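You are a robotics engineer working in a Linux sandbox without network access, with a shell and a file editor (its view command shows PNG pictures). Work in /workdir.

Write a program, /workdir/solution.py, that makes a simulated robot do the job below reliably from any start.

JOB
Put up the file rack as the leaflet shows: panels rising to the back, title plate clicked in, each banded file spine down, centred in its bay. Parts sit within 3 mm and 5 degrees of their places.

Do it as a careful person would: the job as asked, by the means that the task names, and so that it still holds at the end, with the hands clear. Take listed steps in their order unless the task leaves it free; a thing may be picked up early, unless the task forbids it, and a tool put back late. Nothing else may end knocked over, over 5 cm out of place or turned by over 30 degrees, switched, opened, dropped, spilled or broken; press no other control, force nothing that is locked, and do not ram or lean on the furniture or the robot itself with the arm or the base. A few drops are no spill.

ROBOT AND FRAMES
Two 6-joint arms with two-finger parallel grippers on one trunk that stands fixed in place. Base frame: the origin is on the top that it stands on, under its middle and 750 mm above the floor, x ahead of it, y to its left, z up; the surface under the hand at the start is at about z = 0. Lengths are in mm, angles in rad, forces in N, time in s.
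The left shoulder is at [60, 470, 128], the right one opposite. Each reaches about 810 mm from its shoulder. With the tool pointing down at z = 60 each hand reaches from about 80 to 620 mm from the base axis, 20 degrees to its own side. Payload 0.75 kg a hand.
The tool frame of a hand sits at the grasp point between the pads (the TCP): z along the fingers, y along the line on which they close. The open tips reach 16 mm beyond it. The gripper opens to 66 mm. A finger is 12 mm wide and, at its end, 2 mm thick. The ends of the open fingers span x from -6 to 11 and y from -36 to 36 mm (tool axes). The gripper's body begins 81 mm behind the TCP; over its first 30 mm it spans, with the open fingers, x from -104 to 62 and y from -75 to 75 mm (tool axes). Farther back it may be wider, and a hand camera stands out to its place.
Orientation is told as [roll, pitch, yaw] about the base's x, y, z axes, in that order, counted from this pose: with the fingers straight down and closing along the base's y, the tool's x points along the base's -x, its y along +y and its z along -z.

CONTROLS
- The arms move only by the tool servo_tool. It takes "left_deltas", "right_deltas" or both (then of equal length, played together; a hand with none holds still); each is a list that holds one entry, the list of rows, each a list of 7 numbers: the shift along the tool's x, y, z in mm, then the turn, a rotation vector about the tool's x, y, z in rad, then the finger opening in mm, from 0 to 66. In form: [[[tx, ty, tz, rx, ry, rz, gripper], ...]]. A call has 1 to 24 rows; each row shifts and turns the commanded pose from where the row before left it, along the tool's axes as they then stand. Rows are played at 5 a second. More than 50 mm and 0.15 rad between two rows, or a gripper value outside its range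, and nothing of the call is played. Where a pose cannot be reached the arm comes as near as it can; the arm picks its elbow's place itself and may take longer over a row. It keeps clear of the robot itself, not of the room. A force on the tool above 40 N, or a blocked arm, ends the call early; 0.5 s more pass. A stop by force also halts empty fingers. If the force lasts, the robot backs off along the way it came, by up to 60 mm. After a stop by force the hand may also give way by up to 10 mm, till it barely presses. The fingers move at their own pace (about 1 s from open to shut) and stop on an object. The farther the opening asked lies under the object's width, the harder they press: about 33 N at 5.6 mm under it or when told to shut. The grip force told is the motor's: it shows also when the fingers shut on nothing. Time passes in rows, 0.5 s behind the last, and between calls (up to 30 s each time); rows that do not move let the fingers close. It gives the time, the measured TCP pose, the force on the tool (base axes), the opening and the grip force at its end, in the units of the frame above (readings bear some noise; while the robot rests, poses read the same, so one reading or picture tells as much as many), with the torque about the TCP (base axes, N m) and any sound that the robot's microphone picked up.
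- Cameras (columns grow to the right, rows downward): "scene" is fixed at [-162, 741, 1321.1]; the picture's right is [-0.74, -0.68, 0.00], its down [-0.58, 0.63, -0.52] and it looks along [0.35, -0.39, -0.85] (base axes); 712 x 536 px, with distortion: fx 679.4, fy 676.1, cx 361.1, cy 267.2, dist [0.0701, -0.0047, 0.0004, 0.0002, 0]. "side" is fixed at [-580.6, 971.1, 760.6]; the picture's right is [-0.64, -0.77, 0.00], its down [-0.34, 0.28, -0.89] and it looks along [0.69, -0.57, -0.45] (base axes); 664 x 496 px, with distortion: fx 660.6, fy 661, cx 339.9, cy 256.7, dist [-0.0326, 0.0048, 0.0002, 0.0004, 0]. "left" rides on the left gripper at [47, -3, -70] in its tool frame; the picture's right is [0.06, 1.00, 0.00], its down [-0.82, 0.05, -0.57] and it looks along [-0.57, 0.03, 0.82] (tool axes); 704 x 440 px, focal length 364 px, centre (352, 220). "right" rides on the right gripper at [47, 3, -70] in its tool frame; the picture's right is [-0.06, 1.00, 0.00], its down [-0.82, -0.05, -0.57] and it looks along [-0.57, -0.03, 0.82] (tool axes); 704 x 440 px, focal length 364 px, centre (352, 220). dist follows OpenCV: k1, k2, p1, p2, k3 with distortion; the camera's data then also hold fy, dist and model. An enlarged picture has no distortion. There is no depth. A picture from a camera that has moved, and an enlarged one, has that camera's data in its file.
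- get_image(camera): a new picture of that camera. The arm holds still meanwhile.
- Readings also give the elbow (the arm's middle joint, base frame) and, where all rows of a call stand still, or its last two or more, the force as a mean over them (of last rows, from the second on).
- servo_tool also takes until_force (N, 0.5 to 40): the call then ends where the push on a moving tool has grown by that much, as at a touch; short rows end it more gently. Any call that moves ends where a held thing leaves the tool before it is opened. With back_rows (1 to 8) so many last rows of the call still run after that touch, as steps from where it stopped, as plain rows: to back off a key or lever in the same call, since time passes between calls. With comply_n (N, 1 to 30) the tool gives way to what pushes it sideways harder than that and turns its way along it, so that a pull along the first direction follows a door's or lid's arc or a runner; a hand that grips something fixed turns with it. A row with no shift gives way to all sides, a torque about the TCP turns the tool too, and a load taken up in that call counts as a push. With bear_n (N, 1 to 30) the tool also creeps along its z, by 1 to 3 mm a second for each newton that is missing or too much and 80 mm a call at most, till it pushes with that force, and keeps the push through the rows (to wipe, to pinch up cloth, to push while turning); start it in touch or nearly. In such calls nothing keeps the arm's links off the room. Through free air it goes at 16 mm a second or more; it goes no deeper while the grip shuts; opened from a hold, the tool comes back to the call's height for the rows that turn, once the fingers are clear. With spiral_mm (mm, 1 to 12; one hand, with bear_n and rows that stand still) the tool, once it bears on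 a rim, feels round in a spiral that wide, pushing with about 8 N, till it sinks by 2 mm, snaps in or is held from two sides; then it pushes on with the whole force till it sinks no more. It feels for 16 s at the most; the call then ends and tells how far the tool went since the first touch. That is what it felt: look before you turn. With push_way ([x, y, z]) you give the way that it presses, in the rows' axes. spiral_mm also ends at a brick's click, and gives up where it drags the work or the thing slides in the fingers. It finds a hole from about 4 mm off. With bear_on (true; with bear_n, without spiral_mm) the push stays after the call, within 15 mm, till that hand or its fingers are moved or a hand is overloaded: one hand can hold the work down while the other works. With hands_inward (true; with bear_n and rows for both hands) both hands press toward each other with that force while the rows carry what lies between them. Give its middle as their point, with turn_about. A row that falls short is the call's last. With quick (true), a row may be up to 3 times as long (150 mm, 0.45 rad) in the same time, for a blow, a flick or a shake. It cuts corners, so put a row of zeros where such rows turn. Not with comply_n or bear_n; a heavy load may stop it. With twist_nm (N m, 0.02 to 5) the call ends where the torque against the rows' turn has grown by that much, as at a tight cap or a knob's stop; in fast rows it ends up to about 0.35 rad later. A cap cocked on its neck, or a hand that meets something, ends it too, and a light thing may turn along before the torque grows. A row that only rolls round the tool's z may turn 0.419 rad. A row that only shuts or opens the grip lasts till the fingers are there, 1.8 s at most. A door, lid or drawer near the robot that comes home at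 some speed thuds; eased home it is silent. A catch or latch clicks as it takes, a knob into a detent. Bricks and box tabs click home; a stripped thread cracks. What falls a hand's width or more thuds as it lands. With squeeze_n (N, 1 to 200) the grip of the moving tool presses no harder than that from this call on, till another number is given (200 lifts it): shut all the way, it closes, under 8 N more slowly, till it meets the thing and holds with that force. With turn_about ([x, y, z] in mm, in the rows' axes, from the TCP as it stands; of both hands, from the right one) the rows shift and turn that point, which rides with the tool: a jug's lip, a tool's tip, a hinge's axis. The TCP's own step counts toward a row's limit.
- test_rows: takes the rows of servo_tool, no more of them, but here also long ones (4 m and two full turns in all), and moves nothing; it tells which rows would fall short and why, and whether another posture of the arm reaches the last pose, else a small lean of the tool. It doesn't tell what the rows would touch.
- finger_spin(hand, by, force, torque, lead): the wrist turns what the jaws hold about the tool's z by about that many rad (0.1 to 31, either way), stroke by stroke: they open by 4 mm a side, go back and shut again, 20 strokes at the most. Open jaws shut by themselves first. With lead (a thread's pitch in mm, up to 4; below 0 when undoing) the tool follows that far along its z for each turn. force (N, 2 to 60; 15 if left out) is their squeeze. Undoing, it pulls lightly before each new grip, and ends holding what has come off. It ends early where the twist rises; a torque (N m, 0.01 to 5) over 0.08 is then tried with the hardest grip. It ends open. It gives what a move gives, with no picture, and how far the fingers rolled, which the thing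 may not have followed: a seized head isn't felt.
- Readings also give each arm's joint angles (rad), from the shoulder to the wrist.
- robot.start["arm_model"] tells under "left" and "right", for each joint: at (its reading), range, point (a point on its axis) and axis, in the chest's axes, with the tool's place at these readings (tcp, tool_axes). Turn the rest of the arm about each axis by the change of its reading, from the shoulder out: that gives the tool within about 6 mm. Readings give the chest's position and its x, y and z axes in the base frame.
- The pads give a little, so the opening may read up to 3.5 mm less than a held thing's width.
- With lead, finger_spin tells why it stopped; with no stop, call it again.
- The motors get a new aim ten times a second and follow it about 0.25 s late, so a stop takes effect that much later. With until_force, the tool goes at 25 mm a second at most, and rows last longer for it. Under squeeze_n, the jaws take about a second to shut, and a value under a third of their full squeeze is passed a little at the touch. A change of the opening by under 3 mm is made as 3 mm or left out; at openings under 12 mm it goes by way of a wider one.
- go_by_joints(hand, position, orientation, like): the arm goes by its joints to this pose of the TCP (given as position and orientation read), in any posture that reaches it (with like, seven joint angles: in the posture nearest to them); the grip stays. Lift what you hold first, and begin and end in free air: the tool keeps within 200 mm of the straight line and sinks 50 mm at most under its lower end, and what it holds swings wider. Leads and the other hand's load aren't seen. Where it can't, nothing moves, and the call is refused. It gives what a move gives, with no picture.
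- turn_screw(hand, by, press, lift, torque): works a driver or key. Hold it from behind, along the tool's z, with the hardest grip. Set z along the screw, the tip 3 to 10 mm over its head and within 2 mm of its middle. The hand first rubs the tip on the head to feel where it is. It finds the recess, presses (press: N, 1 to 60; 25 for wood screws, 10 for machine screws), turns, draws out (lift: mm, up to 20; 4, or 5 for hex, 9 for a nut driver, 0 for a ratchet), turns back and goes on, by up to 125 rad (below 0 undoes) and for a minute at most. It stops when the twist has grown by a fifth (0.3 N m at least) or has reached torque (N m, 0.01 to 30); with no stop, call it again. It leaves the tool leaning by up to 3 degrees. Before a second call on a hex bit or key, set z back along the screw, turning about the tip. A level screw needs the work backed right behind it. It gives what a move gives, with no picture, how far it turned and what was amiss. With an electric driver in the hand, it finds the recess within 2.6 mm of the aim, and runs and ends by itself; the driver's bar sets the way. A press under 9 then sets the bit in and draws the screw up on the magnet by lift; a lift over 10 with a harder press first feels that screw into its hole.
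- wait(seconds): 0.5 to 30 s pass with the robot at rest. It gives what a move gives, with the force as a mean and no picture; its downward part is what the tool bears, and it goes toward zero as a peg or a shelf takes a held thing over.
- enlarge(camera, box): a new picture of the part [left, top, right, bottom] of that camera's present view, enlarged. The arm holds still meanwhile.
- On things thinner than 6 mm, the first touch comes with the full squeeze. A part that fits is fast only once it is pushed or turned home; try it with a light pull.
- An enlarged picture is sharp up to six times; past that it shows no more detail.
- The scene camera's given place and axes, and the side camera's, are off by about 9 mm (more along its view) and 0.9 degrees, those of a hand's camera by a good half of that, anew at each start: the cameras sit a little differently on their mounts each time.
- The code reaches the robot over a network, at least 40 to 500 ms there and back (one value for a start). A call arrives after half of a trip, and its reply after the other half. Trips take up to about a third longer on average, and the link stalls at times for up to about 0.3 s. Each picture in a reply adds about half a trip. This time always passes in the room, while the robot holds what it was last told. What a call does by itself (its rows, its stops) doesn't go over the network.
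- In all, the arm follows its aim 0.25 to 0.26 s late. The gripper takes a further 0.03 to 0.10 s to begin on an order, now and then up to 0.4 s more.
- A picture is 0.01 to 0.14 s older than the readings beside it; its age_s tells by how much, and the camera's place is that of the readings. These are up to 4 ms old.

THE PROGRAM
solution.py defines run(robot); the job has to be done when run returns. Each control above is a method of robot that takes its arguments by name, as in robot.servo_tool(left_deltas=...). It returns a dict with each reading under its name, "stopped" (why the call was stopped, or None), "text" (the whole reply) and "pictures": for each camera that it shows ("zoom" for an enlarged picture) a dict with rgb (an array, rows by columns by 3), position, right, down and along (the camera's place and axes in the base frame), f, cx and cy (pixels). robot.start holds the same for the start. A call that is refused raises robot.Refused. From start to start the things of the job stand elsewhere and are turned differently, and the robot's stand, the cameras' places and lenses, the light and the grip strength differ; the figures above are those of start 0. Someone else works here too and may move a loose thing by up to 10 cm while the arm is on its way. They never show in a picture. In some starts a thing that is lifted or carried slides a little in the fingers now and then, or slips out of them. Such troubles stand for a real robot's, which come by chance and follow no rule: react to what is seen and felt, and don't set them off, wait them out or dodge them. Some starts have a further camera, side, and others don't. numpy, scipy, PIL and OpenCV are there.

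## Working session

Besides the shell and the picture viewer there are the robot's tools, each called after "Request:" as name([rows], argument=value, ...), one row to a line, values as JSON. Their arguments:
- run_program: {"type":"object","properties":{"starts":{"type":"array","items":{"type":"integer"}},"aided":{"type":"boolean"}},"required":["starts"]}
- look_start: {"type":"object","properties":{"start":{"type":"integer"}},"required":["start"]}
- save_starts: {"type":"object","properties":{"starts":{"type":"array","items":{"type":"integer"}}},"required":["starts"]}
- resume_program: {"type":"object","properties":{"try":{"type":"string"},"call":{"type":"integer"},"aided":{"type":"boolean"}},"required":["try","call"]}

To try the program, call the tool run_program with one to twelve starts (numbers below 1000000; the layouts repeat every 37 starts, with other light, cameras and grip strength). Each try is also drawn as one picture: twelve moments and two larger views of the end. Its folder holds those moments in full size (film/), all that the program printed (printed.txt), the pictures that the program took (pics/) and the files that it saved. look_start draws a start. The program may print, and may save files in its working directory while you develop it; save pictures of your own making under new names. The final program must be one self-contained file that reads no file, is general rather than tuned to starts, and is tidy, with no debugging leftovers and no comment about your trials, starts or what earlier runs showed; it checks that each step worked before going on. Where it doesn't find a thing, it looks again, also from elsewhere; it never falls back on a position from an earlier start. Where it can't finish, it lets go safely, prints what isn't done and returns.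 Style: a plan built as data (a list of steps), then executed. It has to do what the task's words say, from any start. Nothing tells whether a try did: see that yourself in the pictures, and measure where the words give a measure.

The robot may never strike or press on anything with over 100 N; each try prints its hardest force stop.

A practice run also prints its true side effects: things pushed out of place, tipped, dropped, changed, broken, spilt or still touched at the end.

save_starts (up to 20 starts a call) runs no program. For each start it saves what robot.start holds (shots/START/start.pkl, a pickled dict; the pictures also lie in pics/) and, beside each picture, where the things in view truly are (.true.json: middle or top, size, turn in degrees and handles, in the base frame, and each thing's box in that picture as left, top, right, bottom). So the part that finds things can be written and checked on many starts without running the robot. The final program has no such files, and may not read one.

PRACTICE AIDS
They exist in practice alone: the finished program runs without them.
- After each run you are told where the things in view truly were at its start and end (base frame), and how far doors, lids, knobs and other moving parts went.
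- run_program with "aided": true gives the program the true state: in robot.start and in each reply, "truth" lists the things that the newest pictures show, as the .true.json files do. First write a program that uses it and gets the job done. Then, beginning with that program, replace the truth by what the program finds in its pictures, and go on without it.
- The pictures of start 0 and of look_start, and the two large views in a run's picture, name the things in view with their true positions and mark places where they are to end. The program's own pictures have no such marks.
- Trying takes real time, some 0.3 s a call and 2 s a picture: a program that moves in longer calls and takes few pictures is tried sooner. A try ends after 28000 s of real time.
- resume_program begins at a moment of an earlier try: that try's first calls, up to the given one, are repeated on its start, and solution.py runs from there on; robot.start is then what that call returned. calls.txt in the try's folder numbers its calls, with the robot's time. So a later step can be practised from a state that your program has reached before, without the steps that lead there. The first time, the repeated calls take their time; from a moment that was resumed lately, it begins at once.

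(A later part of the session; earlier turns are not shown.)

```bash
cd /workdir && cat src/f_desk.py src/g_survey.py
```

```text
# ---------------------------------------------------------------- looking and travelling

EYE_OFFSETS = np.array(sorted(product(range(-120, 121, 30), range(-240, 241, 30), range(-60, 151, 30)), key=norm))


class Desk:
    """What is known of the desk, and the ways in which the arms look at it and travel over it."""

    def __init__(self, robot):
        self.robot = robot
        self.left, self.right = Arm(robot, "left"), Arm(robot, "right")
        self.base = make_base()
        self.things = [self.base]
        self.fixed = [(np.eye(4), solid) for solid in MAST + [box((-200, 900), (-900, 900), (-50, 0))]]
        self.fixed += [(shift(*arm.shoulder), PEDESTAL) for arm in (self.left, self.right)]
        self.unknown = [(np.eye(4), box((140, 900), (-900, 900), (0, 245)))]

    def other(self, arm):
        return self.right if arm is self.left else self.left

    def solids(self, *but):
        return [(thing.pose, solid) for thing in self.things if thing.pose is not None and thing not in but
                for solid in thing.solids]

    def room(self, arm, path, enough=30.0, but=()):
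        """The free space round an arm and its load, at each step of a path."""
        upper, fore, *hand = arm.solids(path)
        load = [(hand[0][0] @ arm.in_hand, solid) for solid in arm.load.solids] if arm.load else []
        others = self.solids(arm.load, *but) + self.unknown + self.fixed + self.other(arm).solids()
        least = clearances([fore, *hand, *load], others, enough)
        return np.minimum(least, clearances(load, [upper, fore], enough)) if load else least

    def plan(self, arm, poses, freedom, seed):
        """Bend a way through the poses until it is within reach and has room; its ends stay. None if it fails."""
        about = arm.in_hand @ shift(z=arm.load.height / 2) if arm.load else np.eye(4)
        counts, back = step_counts(poses, 30), inv(about)
        ends = self.room(arm, [arm.ik(poses[0]), arm.ik(poses[-1])])
        steps = np.arange(sum(counts) + 1)
        wanted = np.minimum(np.minimum(ends[0] + 5 * steps, ends[1] + 5 * steps[::-1]), 30)

        def bent(x):
            return [poses[0], *(T @ about @ to_pose(v * freedom) @ back for T, v in zip(poses[1:], x.reshape(-1, 6))),
                    poses[-1]]

        def faults(x):
            path = arm.route(bent(x), counts, about)
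            return np.r_[x, np.maximum(wanted - self.room(arm, path), 0) / 4,
                         np.maximum([0.2, 0.1, 0.25, 0.2, 0.1, 0.2] - arm.slack(path), 0).ravel() * 25,
                         np.maximum(abs(np.diff(path, axis=0)) - 0.25, 0).ravel() * 10]

        x = np.random.default_rng(seed).normal(0, min(seed, 0.8), 6 * (len(poses) - 2))
        if faults(x).max() > 0.5:
            x = least_squares(faults, x, ftol=0.02, max_nfev=25).x
        path = arm.route(bent(x), [3 * count for count in counts], about)
        roomy = (self.room(arm, path) > np.minimum(np.repeat(wanted, 3)[1:-1] - 6, 14)).all()
        return path if roomy and arm.slack(path[3:]).min() > 0 and abs(np.diff(path, axis=0)).max() < 0.4 else None

    def travel(self, arm, goal, ways=(), pace=40.0):
        """Take the hand to a pose by the first way that works: given ones, direct ones, or by its rest pose."""
        start, rest = arm.pose, self.rest_pose(arm)
        freedom = np.array([50, 50, 50, 10 * DEG, 2 * DEG, 15 * DEG]) if arm.load else spreads(50, 15)
        thirds = [blend(start, goal, s) for s in (1 / 3, 2 / 3)]
        ways = [*ways, thirds, [shift(z=80) @ blend(start, goal, s) for s in (0, 0.5, 1)],
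                [shift(z=50) @ blend(start, rest, 0.3), rest, shift(z=50) @ blend(goal, rest, 0.3)]]
        for seed, vias in product(range(4), ways):
            path = self.plan(arm, [start, *vias, goal], freedom, seed)
            if path is not None:
                return arm.follow(path, pace)
        raise Trouble(f"the {arm.side} arm finds no free way to {np.round(goal[:3, 3])}")

    def rest_pose(self, arm):
        return tool_pose((260, 0.9 * arm.shoulder[1], 340), 0, -10 * DEG)

    def rest(self, arm):
        self.travel(arm, self.rest_pose(arm))
        if not arm.load and arm.opening < 66:
            arm.grip(66)

    def vantage(self, arm, eye, target, yaw):
        """A pose with room and within reach that looks at the target from as near to `eye` as may be."""
        target, solids = np.array(target, float), self.fixed + self.other(arm).solids()
        for offset, more in product(EYE_OFFSETS, (0, 20, -20)):
            T = arm.gaze(eye + offset, target, yaw + more * DEG)
            if (arm.reaches(T, 0.12) and self.room(arm, [arm.ik(T)])[0] >= 25 and not any(
                    solid.hides(apply(inv(pose), [target]), apply(inv(pose), eye + offset)) for pose, solid in solids)):
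                return T
        raise Trouble(f"the {arm.side} camera has no view of {np.round(target)}")

    def turn_to(self, arm, eye, target, yaw=0.0):
        goal = self.vantage(arm, eye, target, yaw)
        if arm.miss(goal) > 15:
            self.travel(arm, goal)

    def look(self, arm, eye, target, yaw=0.0):
        self.turn_to(arm, eye, target, yaw)
        return self.shoot(arm)

    def shoot(self, arm, points=None):
        """A picture from a hand's camera; with points, an enlarged one that takes them in."""
        others = self.other(arm).solids()
        if points is None:
            return View(self.robot.get_image(camera=arm.side)["pictures"][arm.side], arm, others)
        whole = self.robot.start["pictures"][arm.side]
        size = np.array(whole["rgb"].shape[1::-1])
        seen = apply(inv(arm.pose @ arm.mount), points)
        uv = np.clip(whole["f"] * seen[:, :2] / np.maximum(seen[:, 2:], 1) + size / 2, 0, size)
        half = size / 2 * np.clip(((np.ptp(uv, axis=0) + 24) / size).max(), 1 / 5, 1)
        middle = np.clip((uv.min(0) + uv.max(0)) / 2, half, size - half)
        frame = [int(round(v)) for v in (*(middle - half), *(middle + half))]
        return View(self.robot.enlarge(camera=arm.side, box=frame)["pictures"]["zoom"], arm, others)

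    def visible(self, view, thing):
        """The thing's edge samples that the view should show, but for those at the narrow gap round a plate."""
        edges = thing.clear_edges(apply(inv(thing.pose), view.pose[:3, 3]))
        points = apply(thing.pose, edges[:, :3])
        apart = [solid.distance(apply(inv(pose), points)) > 2.5 for pose, solid in self.solids(thing)
                 if thing.kind != "file"]
        return edges[np.all([view.sees(points, self.solids()), *apart], axis=0)]

    def riders(self, support):
        return [thing for thing in self.things if thing.support is support]

    def sights(self, views, things):
        """For each view that shows enough of them, the edge samples of some things in the first one's frame."""
        edges = [np.vstack([moved(inv(things[0].pose) @ thing.pose, self.visible(view, thing)) for thing in things])
                 for view in views]
        return [sight for sight in zip(views, edges) if len(sight[1]) >= 8]

    def locate(self, views, thing, place, spans, steps):
        """Move a thing, with all that rests on it, to the best of the poses `place(rows)`."""
        if sights := self.sights(views, [thing, *self.riders(thing)]):
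            thing.pose = place(search(sights, place, spans, steps)[0][:1])[0]

    def align(self, views, things):
        """Turn each camera a little, so that it shows these things where they are known to be."""
        for stand in {view.stand for view in views}:
            if sights := self.sights([view for view in views if view.stand == stand], things):
                camera = sights[0][0].pose

                def turns(rows):
                    return np.array([to_pose(np.r_[0, 0, 0, row / [350, 350, 150]]) for row in rows])

                found, _ = search(sights, lambda rows: camera @ turns(rows) @ inv(camera) @ things[0].pose,
                                  (8, 8, 2), (2, 2, 2), 20)
                for view in views:
                    view.error = view.error @ turns(-found[:1] * (view.stand == stand))[0]

    def follow_up(self, views, part, spans, freedom):
        """Move an upright part to the best of the poses into which it may have strayed, if that fits better."""
        views = views + [view.only(part.colour) for view in views if part.colour]
        if not (sights := self.sights(views, [part])):
            return
        place, results = astray(part.pose, part.height), []
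        found, _ = distinct(*search(sights, place, spans, (4, 4, 4, 4, 2 * DEG, DEG)), 2.5, 3)
        for k, pose in enumerate([part.pose, *place(found)]):
            part.pose = pose
            share = self.measure(views, {part: freedom}, play=0)[part]
            score = np.mean([view.scores(edges, part.pose[None], 0.6) for view, edges in sights])
            results.append((score + share / 2 - 0.02 * bool(k), part.pose))
        part.pose = max(results, key=lambda result: result[0])[1]

    def measure(self, views, freedoms, play=1.0):
        """Refine the poses of the cameras and of things, each as far as its freedom allows.

        Gives the share of each thing's edges that fits.
        """
        things, stands = list(freedoms), sorted({view.stand for view in views})
        pairs = [(view, thing, edges) for view in views for thing in things
                 if len(edges := self.visible(view, thing)) >= 8]
        if not pairs:
            return dict.fromkeys(things, 0.0)
        cameras = {view: (view.pose, len(things) + stands.index(view.stand)) for view in views}

        def placed(thing, x):
            pivot = shift(z=0 if thing.support is self.base else thing.height)
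            pose = placed(thing.support, x) @ thing.local if thing.support in things else thing.pose
            return pose @ pivot @ to_pose(x.reshape(-1, 6)[things.index(thing)]) @ inv(pivot)

        def poses(x):
            return [inv(cameras[view][0] @ to_pose(x.reshape(-1, 6)[cameras[view][1]])) @ placed(thing, x)
                    for view, thing, _ in pairs]

        scale = np.concatenate([*freedoms.values(), *[play * spreads(1.2, 0.3)] * len(stands)]) + 1e-6
        x, shares = fit([(view, edges) for view, _, edges in pairs], poses, scale, (6, 4, 3, 2, 1.5) if play else (6, 4, 3, 3))
        result = {}
        for thing, pose in [(thing, placed(thing, x)) for thing in things]:
            counts = np.array([len(edges) * (one is thing) for _, one, edges in pairs])
            result[thing] = shares @ counts / max(counts.sum(), 30)
            thing.pose = pose
        for arm in (self.left, self.right):
            if arm.load in things:
                arm.in_hand = inv(arm.pose) @ arm.load.pose
        for view, (_, k) in cameras.items():
            view.error = view.error @ to_pose(x.reshape(-1, 6)[k])
        return result


# ---------------------------------------------------------------- finding the things

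# From the back of the rack to its front, as the leaflet shows.
HEIGHTS = (170, 150, 130, 110, 90)

# Places of the camera, counted from the base, and its yaw in degrees, for calibrating each arm.
STANDS = {"left": [((-110, 60, 390), 0), ((-130, -30, 380), 35), ((-60, 90, 390), 70), ((-190, 60, 380), -50),
                   ((-10, 170, 380), -90), ((-160, 130, 440), -20), ((-40, 30, 430), 20), ((-220, 0, 350), 0)],
          "right": [((-190, -120, 380), -10), ((-130, -150, 390), 40), ((-20, -170, 390), 100), ((-220, -60, 380), 60),
                    ((-60, -130, 390), 20), ((-240, -90, 350), 15), ((-170, -60, 440), 35), ((-110, -90, 370), 70)]}

# For a part in the holder or the stand: the camera's place (on either side) and aim, counted from
# the middle of the part's top, and how far the part may have strayed (see `astray`).
GLANCES = {"panel": ((-155, 80, 230), (-20, 0, -40), (40, 12, 0, 16, 16 * DEG, 0)),
           "title": ((-75, 65, 230), (0, 0, 0), (20, 0, 12, 0, 0, 0)),
           "file": ((-330, 110, 150), (-130, 0, -70), (64, 0, 8, 8, 0, 0))}

# How far a thing may be from where it is thought to be, along and about its own axes.
ON_DESK = np.array([5, 5, 0, 0, 0, 1.5 * DEG])
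IN_SLOT = np.array([3, 5, 1, 1.5 * DEG, 0.3 * DEG, 1 * DEG])
IN_HAND = np.array([3, 2, 3, 0.6 * DEG, 1.5 * DEG, 0.8 * DEG])
SETTLED = np.array([0.5, 0.4, 0.2, 0.6 * DEG, 0.1 * DEG, 0.2 * DEG])


class Survey(Desk):
    """The parts of the rack, their places on the base, and the search for them."""

    def __init__(self, robot):
        super().__init__(robot)
        self.panels, self.title = [make_panel(height) for height in HEIGHTS], make_title()
        self.files = [make_file(*colour) for colour in COLOURS.items()]
        self.stand, self.holder, self.first_place = make_stand(), make_holder(), None
        self.things += [*self.panels, self.title, *self.files, self.stand, self.holder]
        for part in [*self.panels, self.title, *self.files]:
            part.support = part.source = self.stand if part.kind == "file" else self.holder
        for panel, x in zip(self.panels, SLOTS):
            panel.home = flat_pose(x, 0, -90 * DEG) @ shift(z=BASE_TOP - 20)
        self.title.home = flat_pose(TITLE_SLOT, 0, -90 * DEG) @ shift(z=BASE_TOP - 12)
        self.title.local = self.title.stored = flat_pose(-95, 0, -90 * DEG) @ shift(z=8)
        for file, x in zip(self.files, SLOTS):
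            file.home = flat_pose(x - 20, 0, 90 * DEG) @ shift(z=BASE_TOP)

    def spot_base(self, attempt):
        """Roughly where the base stands, from a sweep of the left camera."""
        for y in (200, 80, -40, 320):
            near = flat_pose(320, y + 40 * attempt, 0)
            view = self.look(self.left, apply(near, (-110 - 30 * attempt, 40, 390)), near[:3, 3])
            share, seen, _ = sight_base(view, self.base, near, 88)
            if share > 0.82:
                return flat_pose(*(view.pose @ seen)[:2, 3], 0)
        raise Trouble("the base is not to be seen")

    def get_bearings(self, attempt):
        """Find the base, and from pictures of it the errors of both arms and their cameras."""
        self.rest(self.right)
        near, sightings = self.spot_base(attempt), []
        for arm in (self.left, self.right):
            views, good = [], []
            for eye, yaw in STANDS[arm.side]:
                views.append(self.look(arm, apply(near, eye), apply(near, (0, 0, BASE_TOP)), yaw * DEG))
                share, seen, edges = sight_base(views[-1], self.base, near, 72)
                if share > 0.87 - 0.03 * attempt:
                    good.append((views[-1], seen, edges))
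                if len(good) == 5:
                    break
            if len(good) < 3:
                raise Trouble(f"the {arm.side} camera does not make out the base")
            calibrate_mount(arm, views)
            sightings += good
            self.rest(arm)
        self.base.pose, shares = calibrate_joints(sightings)
        self.first_place = self.base.pose
        print('  cal', shares, self.left.offset / DEG, self.right.offset / DEG)  # DEV
        NOTE('cal', self, self.base, {}, [])  # DEV
        if np.sort(shares)[1] < 0.7:
            raise Trouble("the pictures of the base do not agree")

    def find_files(self, attempt):
        """Find the row of files to the right of the base, and tell them apart by their colours."""
        arm, stand, files, centre = self.right, self.stand, self.files, self.base.pose @ shift(60, -320)
        stand.pose, slots = None, [shift(0, y, 8) for y in (-81, -27, 27, 81)]
        views = [self.look(arm, apply(centre, (-270, y + 30 * attempt, 440)), apply(centre, (-50, y, 220)))
                 for y in (-120, 0, 120)]
        tops = [moved(slot, edge((-172, y, 235), (172, y, 235), (0, y, 0), 0, 12)) for slot in slots for y in (-8, 8)]
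        place = on_desk(centre)
        found, _ = search([(view, np.vstack(tops)) for view in views], place, (200, 90, 33 * DEG), (8, 30, 3 * DEG))
        row = place(found[:1])[0]
        views += [self.look(arm, apply(row, (-330, y, 390)), apply(row, (-130, 0, 170)), yaw_of(row))
                  for y in (110, -110)]
        stand.pose = row
        for file, slot in zip(files, slots):
            file.local = slot
        self.locate(views, stand, on_desk(row), (8, 48, 2 * DEG), (4, 8, 1 * DEG))
        shares = self.measure(views, {stand: ON_DESK, **dict.fromkeys(files, IN_SLOT / 2)})
        seen = [(file.local, self.cover_hue(views, file)) for file in files]
        errors, seen = min((([abs(hue(file.colour) - shown) for file, (_, shown) in zip(files, order)], order)
                            for order in permutations(seen)), key=lambda choice: norm(choice[0]))
        print('  files', np.array(errors), np.array(list(shares.values())))  # DEV
        if max(errors) > 30 or min(shares[file] for file in files) < 0.5:
            stand.pose = None
            raise Trouble("the files in the stand are not to be made out")
        for file, (slot, _) in zip(files, seen):
            file.local = file.stored = slot
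        for file in files: NOTE('found', self, file, {}, views if file is files[0] else [])  # DEV

    def cover_hue(self, views, file):
        """The hue of a file's covers near its top, where its neighbours tint it least."""
        points = apply(file.pose, corners(np.r_[-170:-55:8, 60:110:8], (-9.5, 9.5), (190, 205, 215, 222, 229)))
        return hue(np.vstack([view.rgb[view.index(view.project(apply(inv(view.pose), points)))]
                              [view.sees(points, self.solids())] for view in views
                              if abs(apply(inv(file.pose), view.pose[:3, 3])[1]) > 45] + [np.ones(3)]))

    def find_panels(self, attempt):
        """Find the holder to the left of the base, and tell the panels in it apart by their heights."""
        arm, holder, panels = self.left, self.holder, self.panels
        holder.pose, centre = None, flat_pose(315, self.base.pose[1, 3] + 325, 0)
        views = [self.look(arm, apply(centre, (-125, y + 25 * attempt, 390)), apply(centre, (5, y / 2, 95)))
                 for y in (-120, -40, 40, 120)]
        slots = [shift(30, y, 5) for y in (-88, -44, 0, 44, 88)]
        ends = [moved(slot, edge((-75, y, 25), (-75, y, 65), (0, y, 0), 0, 8)) for slot in slots for y in (-3, 3)]
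        place = on_desk(centre)
        found, _ = search([(view, np.vstack([holder.edges, *ends])) for view in views], place,
                          (132, 108, 21 * DEG), (6, 12, 3 * DEG))
        holder.pose, scores, poses = place(found[:1])[0], {}, {}
        for panel, (k, slot) in product(panels, enumerate(slots)):
            top, place = panel.edges[panel.edges[:, 2] > panel.height - 40], astray(holder.pose @ slot, panel.height)
            found, score = search([(view, top) for view in views], place, (0, 0, 0, 14, 0, 0), np.ones(6))
            scores[panel, k], poses[panel, k] = score[0], place(found[:1])[0]
        order = max(permutations(range(5)), key=lambda order: sum(map(scores.get, zip(panels, order))))
        for panel, k in zip(panels, order):
            panel.pose = poses[panel, k]
        shares = self.measure(views, {holder: ON_DESK, **dict.fromkeys(panels, IN_SLOT / 2)})
        print('  panels', order, np.array(list(shares.values())))  # DEV
        for part in panels: NOTE('found', self, part, {}, views if part is panels[0] else [])  # DEV
        if min(shares.values()) < 0.6:
            raise Trouble("the panels in the holder are not to be made out")
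        for panel in panels:
            panel.stored = panel.local

    def find_part(self, part, attempt):
        """Find one part near its place in the holder or the stand, looking from either side."""
        arm, yaw = self.right if part.kind == "file" else self.left, yaw_of(part.source.pose)
        (x, y, z), aim, spans = GLANCES[part.kind]
        part.support, part.local = part.source, part.stored
        top = shift(*apply(part.pose, (0, 0, part.height))) @ turn("z", yaw)
        views = [self.look(arm, apply(top, (x, side * (y - 10 * attempt), z + 25 * attempt)), apply(top, aim), yaw)
                 for side in (-1, 1)]
        self.follow_up(views, part, spans, IN_SLOT)
        shares = self.measure(views, {part: IN_SLOT})
        NOTE('found', self, part, shares, views)  # DEV
        strange = part.colour and abs(hue(part.colour) - self.cover_hue(views, part)) > 25
        if shares[part] < 0.75 - 0.03 * attempt or strange:
            raise Trouble(f"the {part.name} is not to be seen in the {part.source.name}")

    def find_source(self, part, attempt):
        """Find a part again whose holder or stand has been moved."""
        arm, source, before = self.right if part.kind == "file" else self.left, part.source, part.source.pose
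        part.support, part.local = source, part.stored
        eye, aim = ((-300, 0, 440), (-60, 0, 200)) if part.kind == "file" else ((-125, 0, 390), (5, 0, 70))
        views = [self.look(arm, apply(before, eye) + [0, y, 20 * attempt], apply(before, aim)) for y in (-90, 90)]
        self.locate(views, source, on_desk(before), (112, 112, 20 * DEG), (8, 8, 4 * DEG))
        self.measure(views, {source: ON_DESK})
        try:
            self.find_part(part, attempt)
        except Trouble:
            source.pose = before
            raise

    def fence(self, _):
        """From now on, keep out of just those parts of the desk that have not been looked at."""
        back = self.base.pose[0, 3] + 135
        self.unknown = [(self.stand.pose, box((-200, 400), (-600, -125), (0, 140))),
                        (self.holder.pose, box((-125, 400), (140, 500), (0, 90))),
                        (np.eye(4), box((back, 900), (self.stand.pose[1, 3] + 200, 900), (0, 270)))]
```

```bash
cd /workdir && sed -n 1,270p src/h_job.py
```

```text
# ---------------------------------------------------------------- the job

# Where the right camera watches from: its place and its aim, counted from the base, and its yaw in degrees.
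POSTS = {"panel": [((-210, -130, 340), (30, 0, 60), 20), ((20, -250, 370), (40, 0, 80), 80)],
         "title": [((-240, -150, 220), (-104, 0, 35), 45)],
         "file": [((-250, -110, 330), (-50, -110, 95), 0), ((-250, -110, 330), (-30, 110, 85), 40)]}
STANDING = np.array([4, 4, 0.1, 0.4 * DEG, 0.02 * DEG, 1 * DEG])
PANEL_GRIPS = ((0, -10), (0, -20), (-20, -20), (-35, -20), (-35, -30))
LEAN = 2.6 * DEG
WIGGLE = (1, 2, 3, 4, 2, 0, -1, -2, -3, -4, -2, 0)


class Job(Survey):
    """The steps of putting up the rack. The left hand sets the parts in while the right one watches."""

    # How far beyond the middle of a bay the left hand has learnt to aim, along and across it.
    lead = np.zeros(2)

    # ---- measuring

    def fault(self, part):
        """How far the middle of a part is from its place: shift and turn in the axes of that place."""
        middle = shift(z=part.height / 2)
        return to_vector(inv(self.base.pose @ part.home @ middle) @ part.pose @ middle)

    def foot(self, part):
        """Where the left end of a plate's foot is, counted from its place."""
        end = np.array([-min(part.length / 2, 60), 0, 0])
        return apply(inv(self.base.pose @ part.home) @ part.pose, end) - end

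    def sits(self, plate):
        fault = self.fault(plate)
        return abs(fault[[0, 2]]).max() < 3.5 and abs(fault[1]) < 5 and norm(fault[3:]) < 4.5 * DEG

    def seat(self, part):
        """Take it that a part rests in its place on the base, as nearly where it was seen as it can."""
        fault = self.fault(part)
        lean = shift(z=10) @ turn("x", LEAN * np.clip(np.round(fault[3] / LEAN), -1, 1)) @ shift(z=-10)
        foot = (inv(self.base.pose @ part.home) @ part.pose)[:2, 3]
        part.support = self.base
        part.local = part.home @ (flat_pose(*foot, fault[5]) if part.kind == "file" else lean)

    def measure_rack(self, views, freedoms):
        """Measure the base with all that has been put on it, and these further things."""
        riders = [part for part in self.riders(self.base) if part not in freedoms]
        settled = [part.local for part in riders]
        shares = self.measure(views, {self.base: ON_DESK, **dict.fromkeys(riders, SETTLED), **freedoms})
        for part, local in zip(riders, settled):
            part.local = local
        return shares

    def take_post(self, kind):
        """Bring the right camera to where it sees a part go in, and see where the base stands now."""
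        eye, target, yaw = POSTS[kind][0]
        for _ in range(3):
            before = self.base.pose
            view = self.look(self.right, apply(before, eye), apply(before, target), yaw * DEG)
            shares = self.measure_rack([view], {})
            NOTE('post', self, self.base, shares, [view] if shares[self.base] < 0.75 else [])  # DEV
            if shares[self.base] > 0.75:
                return
            self.locate([view], self.base, on_desk(before), (112, 112, 32 * DEG), (8, 8, 4 * DEG))
            shares = self.measure_rack([view], {})
            NOTE('POST', self, self.base, shares, [view])  # DEV
            if shares[self.base] < 0.5:
                self.base.pose, eye = before, np.add(eye, (-20, 40, 50))
            elif way_length(before, self.base.pose) < 15:
                return
        raise Trouble("the base is not to be seen")

    def views_of(self, part):
        """Close pictures from each of the right camera's posts: of the base, and of a plate or a file's corner."""
        views = []
        for eye, target, yaw in POSTS[part.kind][::-1]:
            self.turn_to(self.right, apply(self.base.pose, eye), apply(self.base.pose, target), yaw * DEG)
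            end = apply(part.pose, corners(np.sign(target[1]) * np.array([70, 200]), [0], (-30, 150)))
            views += [self.shoot(self.right, end if part.kind == "file" else part.corners),
                      self.shoot(self.right, self.base.corners)]
        return views

    def watch(self, part, spans, freedom):
        """Measure a part that is at or over its place against the base. Gives how far off it was thought to be."""
        views = self.views_of(part)
        rack = [self.base, *(rider for rider in self.riders(self.base) if rider is not part)]
        self.align(views, rack)
        self.measure(views, {**dict.fromkeys(rack, np.zeros(6)), self.base: ON_DESK})
        before = part.pose
        self.follow_up(views, part, spans, freedom)
        shares = self.measure_rack(views, {part: freedom})
        NOTE('watch', self, part, shares, views)  # DEV
        if shares[part] < (0.66 if part.kind == "file" else 0.75) or shares[self.base] < 0.7:
            part.pose = before
            raise Trouble(f"the {part.name} or the base is not where it should be")
        return way_length(before, part.pose)

    def watch_load(self):
        """Measure how the left hand's load sits in the fingers, where it may have slid."""
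        arm, part = self.left, self.left.load
        arm.take(part, centred(arm.in_hand))
        try:
            return self.watch(part, (24, 24, 4 * (part is not self.title), 0, 16 * DEG, 0), IN_HAND)
        finally:
            arm.in_hand = inv(arm.pose) @ part.pose

    def check_plate(self, plate):
        """See that a plate sits in its slot. Gives what is left of its fault."""
        plate.support, plate.local = self.base, plate.home
        self.watch(plate, (0, 0, 0, plate.height / 20, 0, 0), SETTLED + [1.5, 0, 3, 0, 1 * DEG, 0])
        if not self.sits(plate):
            raise Trouble(f"the {plate.name} does not sit in its slot")
        fault = self.fault(plate)
        self.seat(plate)
        return fault

    # ---- looking again

    def seek_at_home(self, part, _):
        part.support = part.local = None
        self.take_post(part.kind)
        part.pose = self.base.pose @ part.home @ shift(z=0 if part.kind == "file" else 8)
        spans = (32, 0, 8, 0, 0, 3 * DEG) if part.kind == "file" else (16, 12, 0, part.height / 15, 12 * DEG, 0)
        self.watch(part, spans, IN_HAND)
        part.rest_on(self.base)

    def seek_on_desk(self, file, attempt):
        file.support, file.local = None, self.spot()
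        views = [self.look(self.left, apply(file.pose, (x, y + 20 * attempt, 430)), apply(file.pose, (0, 0, 200)),
                           -90 * DEG) for x, y in ((260, -60), (200, -160))]
        self.locate(views, file, on_desk(file.pose), (120, 120, 30 * DEG), (6, 12, 3 * DEG))
        shares = self.measure(views, {file: STANDING})
        NOTE('desk', self, file, shares, views)  # DEV
        if shares[file] < 0.7:
            raise Trouble(f"the {file.name} does not stand before the rack")

    def seek(self, part, attempt):
        """Look for a part that no hand holds at each place where it may stand, the nearest one first."""
        places = {self.seek_at_home: self.base.pose @ part.home, self.find_part: part.source.pose @ part.stored}
        if part.kind == "file":
            places[self.seek_on_desk] = self.spot()
        last, support = part.pose, part.support
        self.rest(self.left)
        for look in [*sorted(places, key=lambda look: dist(places[look][:2, 3], last[:2, 3])), self.find_source]:
            with suppress(Trouble):
                return look(part, attempt - 1)
        part.support = support
        part.pose = last
        raise Trouble(f"the {part.name} is not to be found")

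    # ---- handling

    def reach_for(self, arm, part, grip, opening):
        """Put the open fingers round a part, with the tool at `grip` in the part's frame."""
        arm.grip(opening)
        self.travel(arm, part.pose @ shift(z=45) @ grip)
        if part.kind == "file" or part.support is not self.base:
            view = self.shoot(arm)
            self.locate([view], part, on_desk(part.pose), (12, 0, 3 * DEG), (2, 2, 1 * DEG))
            row = [file for file in self.riders(self.stand) if len(self.visible(view, file)) > 40]
            shares = self.measure([view], dict.fromkeys([part, *row], IN_SLOT * [1, 1, 1, 0.3, 1, 1]))
            NOTE('hover %s' % np.array(list(shares.values())), self, part, shares, [view])  # DEV
            if shares[part] < 0.7 or (part.support is self.stand and min(shares.values()) < 0.3):
                raise Trouble(f"the {part.name} is not where it was")
        arm.go(part.pose @ shift(z=27) @ grip, pace=15, within=1.2)
        arm.go(part.pose @ grip, pace=15, within=1.2)

    def grasp(self, arm, part, grip, opening):
        self.reach_for(arm, part, grip, opening)
        arm.grip(0)
        if not -2.5 < arm.gap - part.thickness < 1.5:
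            self.release(arm, opening)
            raise Trouble(f"the {part.name} is not between the fingers")
        part.rest_on(None)
        arm.take(part, centred(inv(arm.pose) @ part.pose))

    def holding(self, arm, pose):
        """The tool pose at which the arm's load has this pose."""
        return pose @ inv(arm.in_hand)

    def lift(self, arm, height, pace):
        arm.go(shift(z=height) @ arm.pose, pace=pace)

    def release(self, arm, *openings):
        arm.take(None, None)
        for opening in openings:
            arm.grip(opening)
        arm.go(shift(z=50) @ arm.pose, pace=15)

    def over_home(self, part, height, along=0.0, tilt=0.0, aside=0.0):
        """The left tool's pose with the part over its place, tilted about the left end of its foot."""
        end = shift(-min(part.length / 2, 60))
        return self.holding(self.left, self.base.pose @ part.home @ shift(along, aside, height)
                            @ end @ turn("y", -tilt * DEG) @ inv(end))

    def enter_slot(self, plate):
        """Put one corner of the held plate's foot into its slot, then the rest of the foot."""
        arm, rim = self.left, BASE_TOP - plate.home[2, 3]
        for _ in range(3):
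            for height in (28, 16, 16):
                arm.go(self.over_home(plate, rim + height, 4, 4), pace=12)
                if self.watch_load() < 8:
                    break
            arm.go(self.over_home(plate, rim + 3, 4, 4), pace=10, within=0.6)
            c0 = self.foot(plate)  # DEV
            arm.go(self.over_home(plate, rim - 5, 4, 4), pace=8, free=False)
            c1 = self.foot(plate)  # DEV
            if self.foot(plate)[2] > rim - 2.5:
                arm.feel([self.over_home(plate, rim - 5, 4, 4, aside) for aside in WIGGLE])
            print('    enter', c0, c1, self.foot(plate))  # DEV
            if self.foot(plate)[2] < rim - 2.5:
                arm.go(*(self.over_home(plate, rim - depth, along, tilt)
                         for depth, along, tilt in ((5, -2.5, 4), (6, -2.5, 2), (9, -1, 0))), pace=5, free=False)
                print('    level', self.foot(plate))  # DEV
                if self.foot(plate)[2] < rim - 6.5 and abs(self.foot(plate)[1]) < 5:
                    return
        raise Trouble(f"the {plate.name} does not find its slot")

    def press_home(self, tool_at):
        """Press ever harder, the left tool going to `tool_at(depth)`, until a click is heard."""
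        for depth in range(4, 25, 4):
            if not self.left.clicked:
                self.left.go(tool_at(depth), pace=8, free=False)
                print('    press', depth, self.left.pose[2, 3].round(1), self.left.force)  # DEV
        self.left.go(self.left.pose, free=False)

    # ---- the base

    def base_goal(self):
        """Where the base is to stand: as it was found, or as far left of that as its files need at the stand."""
        ends = apply(inv(self.stand.pose) @ self.first_place, [(x, -180, 0) for x in (-50, 90)])
        return shift(y=np.clip(132 - ends[:, 1].min(), 0, 42)) @ self.first_place

    def base_grip(self, way):
        """A free arm that reaches the bar between the base's middle slots all the way, and its grip."""
        for pitch, (arm, side) in product((0, -20, -35), ((self.left, 1), (self.right, -1))):
            grip = tool_pose((0, 20 * side, BASE_TOP + 9), -90 * DEG * side, pitch * DEG)
            if not arm.load and all(arm.reaches(shift(*part * way, 35) @ self.base.pose @ grip, 0.15)
                                    for part in (0, 1)):
                return arm, grip
        return None, None

    def make_room(self, attempt):
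        """Slide the base to where it is to stand, if it is not there and can still be held by its middle."""
        if attempt:
            self.take_post("panel")
        way, slack = (self.base_goal() - self.base.pose)[:2, 3], (8, 12, 20, np.inf)[attempt]
        arm, grip = self.base_grip(way)
        if (way[1] < slack and norm(way) < slack + 15) or len(self.riders(self.base)) > 1 or not arm:
            return
        self.rest(self.other(arm))
        arm.grip(38)
        self.travel(arm, shift(z=35) @ self.base.pose @ grip)
        view = self.shoot(arm)
        shares = self.measure_rack([view], {})
        NOTE('room', self, self.base, shares, [view])  # DEV
        if shares[self.base] < 0.7:
            self.rest(arm)
            raise Trouble("the base is not where it was")
        goal = self.base.pose @ grip
        arm.go(shift(z=11) @ goal, pace=10, within=0.7)
        arm.go(shift(z=-2) @ goal, pace=6, free=False)
        print('    room', way, (arm.pose - goal)[:3, 3])  # DEV
        if (arm.pose - goal)[2, 3] > 3:
            arm.feel([shift(x, 0, -2) @ goal for x in WIGGLE])
        arm.grip(0)
        start, held = arm.pose, 28 < arm.gap < 36
        if held:
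            arm.go(shift(*way) @ start, pace=10, free=False)
            arm.go(shift(*2 * way - (arm.pose - start)[:2, 3]) @ start, pace=10, free=False)
```

```bash
cd /workdir && sed -n 271,520p src/h_job.py; cat src/x_dev.py
```

```text
            print('    room', arm.gap, (arm.pose - start)[:3, 3])  # DEV
            self.base.pose = shift(*(arm.pose - start)[:2, 3]) @ self.base.pose
            arm.go(arm.pose, free=False)
        self.release(arm, 38)
        self.rest(arm)
        self.take_post("panel")
        if not held or dist(self.base_goal()[:2, 3], self.base.pose[:2, 3]) > 12:
            raise Trouble("the base has not come along")

    # ---- the plates

    def plate_grip(self, plate):
        """The grip nearest to the middle of a plate's top with which the left arm reaches well to its place."""
        if plate is self.title:
            return tool_pose((0, 0, plate.height + 3))
        grips = [tool_pose((x, 0, plate.height - 7), 0, pitch * DEG) for x, pitch in PANEL_GRIPS]
        over = self.base.pose @ plate.home @ shift(20, 0, 60)
        return next((grip for grip in grips if self.left.reaches(over @ grip, 0.25)), grips[-1])

    def put_plate(self, plate, attempt):
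        """Take a panel or the title plate from where it stands and set it into its slot."""
        arm = self.left
        if attempt and not arm.load:
            self.seek(plate, attempt)
            if self.sits(plate):
                return self.check_plate(plate)
        if not arm.load:
            in_holder = plate.support is self.holder
            self.grasp(arm, plate, self.plate_grip(plate), 24 if plate is self.title else 34)
            self.lift(arm, 25, 10)
            if in_holder and plate is not self.title:
                self.lift(arm, 140, 30)
        if attempt:
            self.make_room(attempt)
        self.take_post(plate.kind)
        hover = self.over_home(plate, 55)
        if arm.miss(hover) > 60:
            self.travel(arm, hover, [[shift(-30, 100, 110) @ hover, shift(-10, 30, 60) @ hover]] * (plate.height > 50))
        self.enter_slot(plate)
        if plate is self.title:
            arm.clicked = False
            self.press_home(lambda depth: self.over_home(plate, -depth))
            self.release(arm, 16)
        else:
            arm.go(self.over_home(plate, -3), pace=8, free=False)
            print('    in', self.foot(plate))  # DEV
            self.release(arm, 10, 24)
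        self.check_plate(plate)

    def click_title(self, _):
        """If the title plate has not clicked in yet, press it home with the shut fingertips."""
        arm, title = self.left, self.title
        if arm.clicked:
            return
        self.take_post("title")
        self.check_plate(title)
        top = tool_pose(apply(title.pose, (0, 0, title.height + 16)), yaw_of(self.base.pose) - 45 * DEG)
        arm.grip(0)
        self.travel(arm, shift(z=25) @ top)
        arm.go(shift(z=3) @ top, pace=10, within=0.6)
        self.press_home(lambda depth: shift(z=-depth) @ top)
        self.release(arm)
        if self.check_plate(title)[2] > 1.2 and not arm.clicked:
            raise Trouble("the title plate does not click in")

    def straighten(self, _):
        """Stand up again those panels that lean so far in their slots that their middles are out of place."""
        arm = self.left
        self.travel(arm, self.base.pose @ tool_pose((-20, 200, 300), -90 * DEG, -20 * DEG))
        self.take_post("panel")
        for panel in self.panels[:2]:
            for _ in range(6):
                if abs(self.check_plate(panel)[1]) < 1.8:
                    break
                panel.local = panel.home
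                self.reach_for(arm, panel, shift(z=5) @ self.plate_grip(panel), 26)
                arm.grip(0)
                self.release(arm, 10, 22)
                self.travel(arm, self.base.pose @ tool_pose((20, 200, 300), -90 * DEG, -20 * DEG))

    # ---- the files

    def spot(self):
        """The free place on the desk, before the rack, where a file changes hands."""
        x = np.clip(self.base.corners[:, 0].min() - 45, 80, 112)
        return flat_pose(x, self.base.pose[1, 3] / 2 + 20, 90 * DEG)

    def fetch_file(self, file, attempt):
        """With the right hand, stand a file on the free desk before the rack, turned as it will go in."""
        arm, spot = self.right, self.spot()
        self.rest(self.left)
        if attempt and not arm.load:
            self.seek(file, attempt)
            if file.support is not self.stand:
                return self.rest(arm)
        if not arm.load:
            self.grasp(arm, file, tool_pose((0, 0, file.height - 6), 0, -35 * DEG), 33)
            lifted = [self.holding(arm, file.pose @ shift(x, 0, z)) for x, z in ((-5, 15), (-40, 60))]
            arm.go(lifted[0], pace=10)
            arm.go(lifted[1], pace=20)
        start = self.stand.pose @ file.stored
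        y, between = apply(start, (-200, 0, 0))[1], (apply(start, (-200, 0, 0))[1] + spot[1, 3]) / 2
        high = [start @ shift(-70, 0, 170), start @ shift(-100, 0, 275),
                flat_pose(200, y, yaw_of(start) / 2 + 45 * DEG) @ shift(z=280),
                flat_pose(115, between, 90 * DEG) @ shift(z=200)]
        low = [start @ shift(-170, 0, 65), flat_pose(70, y - 30, 30 * DEG) @ shift(z=70),
               flat_pose(95, between, 65 * DEG) @ shift(z=70)]
        ways = [high, low] if way_length(file.pose, start) < 150 else []
        self.travel(arm, self.holding(arm, spot @ shift(z=30)),
                    [[self.holding(arm, pose) for pose in way] for way in ways], 30)
        arm.go(self.holding(arm, spot @ shift(z=10)), pace=12, within=1.5)
        arm.go(self.holding(arm, spot @ shift(z=-6)), pace=8, free=False)
        print('    stand', fv(to_vector(inv(spot) @ file.pose)))  # DEV
        file.pose = flat_pose(*file.pose[:2, 3], yaw_of(file.pose))
        self.release(arm, 60)
        self.rest(arm)

    def put_file(self, file, attempt):
        """With the left hand, take a file from the desk and stand it in the middle of its bay."""
        arm = self.left
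        if attempt and not arm.load:
            self.seek(file, attempt)
        if not arm.load:
            opening = 27 if file.support is self.base else 60
            self.grasp(arm, file, tool_pose((0, 0, file.height - 6), np.pi, -35 * DEG), opening)
            self.lift(arm, 20, 10)
        height = max(panel.height for panel in self.panels if abs(panel.home[0, 3] - file.home[0, 3]) < 30)
        if abs(self.fault(file)[1]) > 12 or self.fault(file)[2] > height - 30:
            along = min(range(0, 300, 20), key=lambda along: not arm.reaches(self.over_home(file, height, along), 0.1))
            hover = self.over_home(file, height, along)
            self.travel(arm, hover, [[shift(0, along, height + 30) @ arm.pose, shift(-80, 0, 20) @ hover]], 30)
            self.take_post("file")
            arm.go(self.over_home(file, height - 10, along), pace=10, within=1.5)
            arm.go(self.over_home(file, height - 60, along), self.over_home(file, 40, 20), pace=18)
        else:
            self.take_post("file")
        if self.watch_load() > 8:
            arm.go(self.over_home(file, 20), pace=12)
            self.watch_load()
        for tolerance in np.arange(1, 2.1, 0.2):
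            arm.go(self.over_home(file, 5, self.lead[0], 0, self.lead[1]), pace=8, within=0.6)
            arm.go(self.over_home(file, -4, self.lead[0], 0, self.lead[1]), pace=6, free=False)
            print('    down', fv(self.fault(file)), self.lead)  # DEV
            miss = self.off_centre(file)
            self.lead = self.lead - 0.3 * np.clip(miss, -2, 2)
            if norm(miss) < tolerance:
                break
        self.release(arm, 27)
        if norm(self.off_centre(file)) > 2.1 + 0.2 * attempt:
            raise Trouble(f"the {file.name} does not stand in the middle of its bay")

    def off_centre(self, file):
        """Measure how far a file that stands in its bay is from the middle of it, along and across."""
        self.seat(file)
        self.watch(file, (8, 0, 8, 0, 0, 3 * DEG), STANDING)
        self.seat(file)
        return (inv(file.home) @ file.local)[:2, 3]

    # ---- ending, and getting out of trouble

    def clear_hands(self, _):
        self.rest(self.left)
        self.rest(self.right)

    def recover(self):
        """See what each hand still holds, and draw it up a little if it is close to something."""
        for arm in (self.left, self.right):
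            with suppress(Trouble):
                arm.grip(arm.opening)
            if arm.load and abs(arm.gap - arm.load.thickness) > 3:
                arm.take(None, None)
            with suppress(Trouble):
                if not arm.load and arm.opening < 12:
                    arm.grip(min(arm.gap + 12, 66))
                if self.room(arm, [arm.angles + arm.offset])[0] < 15:
                    arm.go(shift(z=40) @ arm.pose, pace=15, free=False)
            if arm.load:
                arm.load.rest_on(None)

    def give_up(self):
        """Put down what the hands hold, where it came from if there is a way there, and clear them."""
        for arm in (self.left, self.right):
            if part := arm.load:
                with suppress(Trouble):
                    place = (self.spot() if arm is self.left and part.kind == "file"
                             else part.source.pose @ part.stored)
                    self.travel(arm, self.holding(arm, shift(z=55) @ place), pace=20)
                with suppress(Trouble):
                    arm.go(shift(z=-part.pose[2, 3]) @ arm.pose, pace=6, free=False, until_force=12)
                with suppress(Trouble):
                    self.release(arm, part.thickness + 12)
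            with suppress(Trouble):
                self.rest(arm)


def make_plan(job):
    """The steps in the leaflet's order: what is to be done, and the action that takes the attempt's number."""
    plan = [("find the base", job.get_bearings), ("find the files", job.find_files),
            ("find the panels", job.find_panels), ("find the title plate", partial(job.find_part, job.title)),
            ("mark off the rest of the desk", job.fence)]
    for plate in [*job.panels, job.title]:
        plan += [("make room for the files", job.make_room)] * (plate in job.panels[:2])
        plan += [(f"put in the {plate.name}", partial(job.put_plate, plate))]
    plan += [("click the title plate in", job.click_title), ("straighten the panels", job.straighten)]
    for file in job.files:
        plan += [(f"fetch the {file.name}", partial(job.fetch_file, file)),
                 (f"put in the {file.name}", partial(job.put_file, file))]
    return plan + [("clear the hands", job.clear_hands)]


def carry_out(job, name, action, attempts=4):
    for attempt in range(attempts):
        if STEP(job, name, attempt): continue  # DEV
        try:
            action(attempt)
            return True
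        except Trouble as trouble:
            print(f"Could not {name}: {trouble}.")
            job.recover()
    return False


def run(robot):
    robot = Rec(robot)  # DEV
    job = Job(robot)
    plan = make_plan(job)
    plan = RESUMED(job, plan)  # DEV
    for k, (name, action) in enumerate(plan):
        if not carry_out(job, name, action):
            job.give_up()
            print("Not done:", "; ".join(name for name, _ in plan[k:]))
            return
    print("The rack is put up.")

# ---- development helpers
import pickle,time
np.set_printoptions(precision=2,suppress=True,linewidth=200)
class Rec:
    def __init__(s,robot): s._r=robot; s.start=STATE['start'] if STATE else robot.start; s.Refused=robot.Refused; s.log=[]; s.truth={}; s._t(robot.start); s.n=STATE["n"] if STATE else 0
    def _t(s,r):
        for t in r.get('truth',[]): s.truth[t['name']]=t
    def __getattr__(s,name):
        def f(**k):
            r=getattr(s._r,name)(**k); s._t(r); s.n+=1
            s.log.append(dict(n=s.n,name=name,args=k,r={a:b for a,b in r.items() if a!='pictures'}))
            ex=[l for l in r['text'].split('\n') if not l.startswith(('left_','right_','time','chest','left joints','right joints','taken','stops so far')) and 'f, cx' not in l]
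            if ex and name!='test_rows': print('   #%d'%s.n,ex)
            return r
        return f
    def save(s): pickle.dump(s.log,open('log.pkl','wb'))
    def tr(s,*names):
        for n,t in s.truth.items():
            if any(n.startswith(x) for x in names): print('   TRUE',n,t['centre'],t.get('yaw'),t.get('tilt'),t.get('foot_top_z'))
    def T(s,name):
        t=[t for n,t in s.truth.items() if n.startswith(name)][0]; return flat_pose(*t['centre'][:2],(t['yaw']+90)*DEG)
def fmt(T):
    return '%s %s'%(T[:3,3].round(1),np.degrees(Rotation.from_matrix(T[:3,:3]@DOWN[:3,:3]).as_euler('xyz')).round(1))
def fv(v): return '%s %s'%(np.round(v[:3],2),np.degrees(v[3:]).round(2))
DRIVES=[]
KEEP=[]
TN={'170':'tallest rack','150':'tall rack','130':'medium rack','110':'low rack','90 ':'lowest rack','tit':'title','bas':'slotted'}
def true_of(rb,part):
    key=TN.get(part.name[:3],part.name.split()[0]+' banded'); return [t for n,t in rb.truth.items() if n.startswith(key)][0]
def NOTE(tag,J,part,shares,views):
    rb=J.robot; s='  %s %s'%(tag,part.name[:6])
    if shares: s+=' sh %.2f/%.2f'%(shares.get(J.base,0),shares.get(part,0))
    if getattr(rb,'truth',0):
        t=true_of(rb,part); c=apply(part.pose,(0,0,part.height/2)); b=np.array(true_of(rb,J.base)['centre'])*[1,1,0]
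        if part is J.base: s+=' err %s'%((c-b)[:2].round(1))
        else: s+=' err %s'%((c-J.base.pose[:3,3])-(t['centre']-b)).round(1)+' t%d'%t['tilt']
        if part.support is J.base: s+=' lean '+''.join(str(int(true_of(rb,p)['tilt'])) for p in J.panels if p.support is J.base)
    if tag=='watch': s+=' fault '+fv(J.fault(part))
    print(s)
    KEEP.append((tag,[dict(rgb=v.rgb.astype(np.uint8),f=v.f,centre=v.centre,size=v.size,cam=v.pose,shifted=v.pose,mask=np.packbits(v.free),others=v.others and [(T,S.points) for T,S in v.others]) for v in views],part.name,{**{t.name:t.pose for t in J.things},**{'on '+t.name:t.support.name for t in J.things if t.support}}))

STATE=None; STATES={}
def STEP(J,name,attempt):
    if STATE and name==STATE['name'] and attempt<STATE['attempt']: return True
    print('==',name,attempt,J.robot.n,max(J.left.reply['time'],J.right.reply['time']),round(time.process_time()))
    st={k:v for k,v in J.robot.start.items() if k!='truth'}
    st['pictures']={k:{**p,'rgb':np.shape(p['rgb'])} for k,p in st['pictures'].items()}
    STATES[J.robot.n]=pickle.dumps(dict(n=J.robot.n,name=name,attempt=attempt,start=st,truth=J.robot.truth,
        things={t.name:(t.support and t.support.name,t.local,t.stored) for t in J.things},first=J.first_place,unknown=[(T,S.points) for T,S in J.unknown],
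        arms={a.side:{**{k:v for k,v in vars(a).items() if k not in('robot','load','reply')},'load':a.load and a.load.name,'reply':{'time':a.reply['time']}} for a in (J.left,J.right)}))
def RESUMED(J,plan):
    if not STATE: return plan
    by={t.name:t for t in J.things}; J.robot.truth.update(STATE['truth'])
    for n,(s,l,st) in STATE['things'].items(): by[n].support,by[n].local,by[n].stored=by.get(s),l,st
    J.first_place=STATE['first']; J.unknown=[(T,Solid(P)) for T,P in STATE['unknown']]
    for a in (J.left,J.right): vars(a).update(STATE['arms'][a.side]); a.load=by.get(a.load)
    names=[n for n,_ in plan]; plan=plan[names.index(STATE['name']):]
    if STATE.get('until'): plan=plan[:[n for n,_ in plan].index(STATE['until'])]
    return plan
_run=run
def run(robot):
    import sys,traceback
    out=sys.stdout; sys.stdout=open('dev.txt','w',buffering=1)
    try: _run(robot)
    except Exception: traceback.print_exc(file=sys.stdout); print('Could not: CRASH')
    finally:
        sys.stdout=out; pickle.dump(KEEP,open('keep.pkl','wb')); pickle.dump(STATES,open('states.pkl','wb'))
        print(''.join([l[:130].rstrip()+'\n' for l in open('dev.txt') if l.startswith(('Could','The rack'))][:7]))
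```

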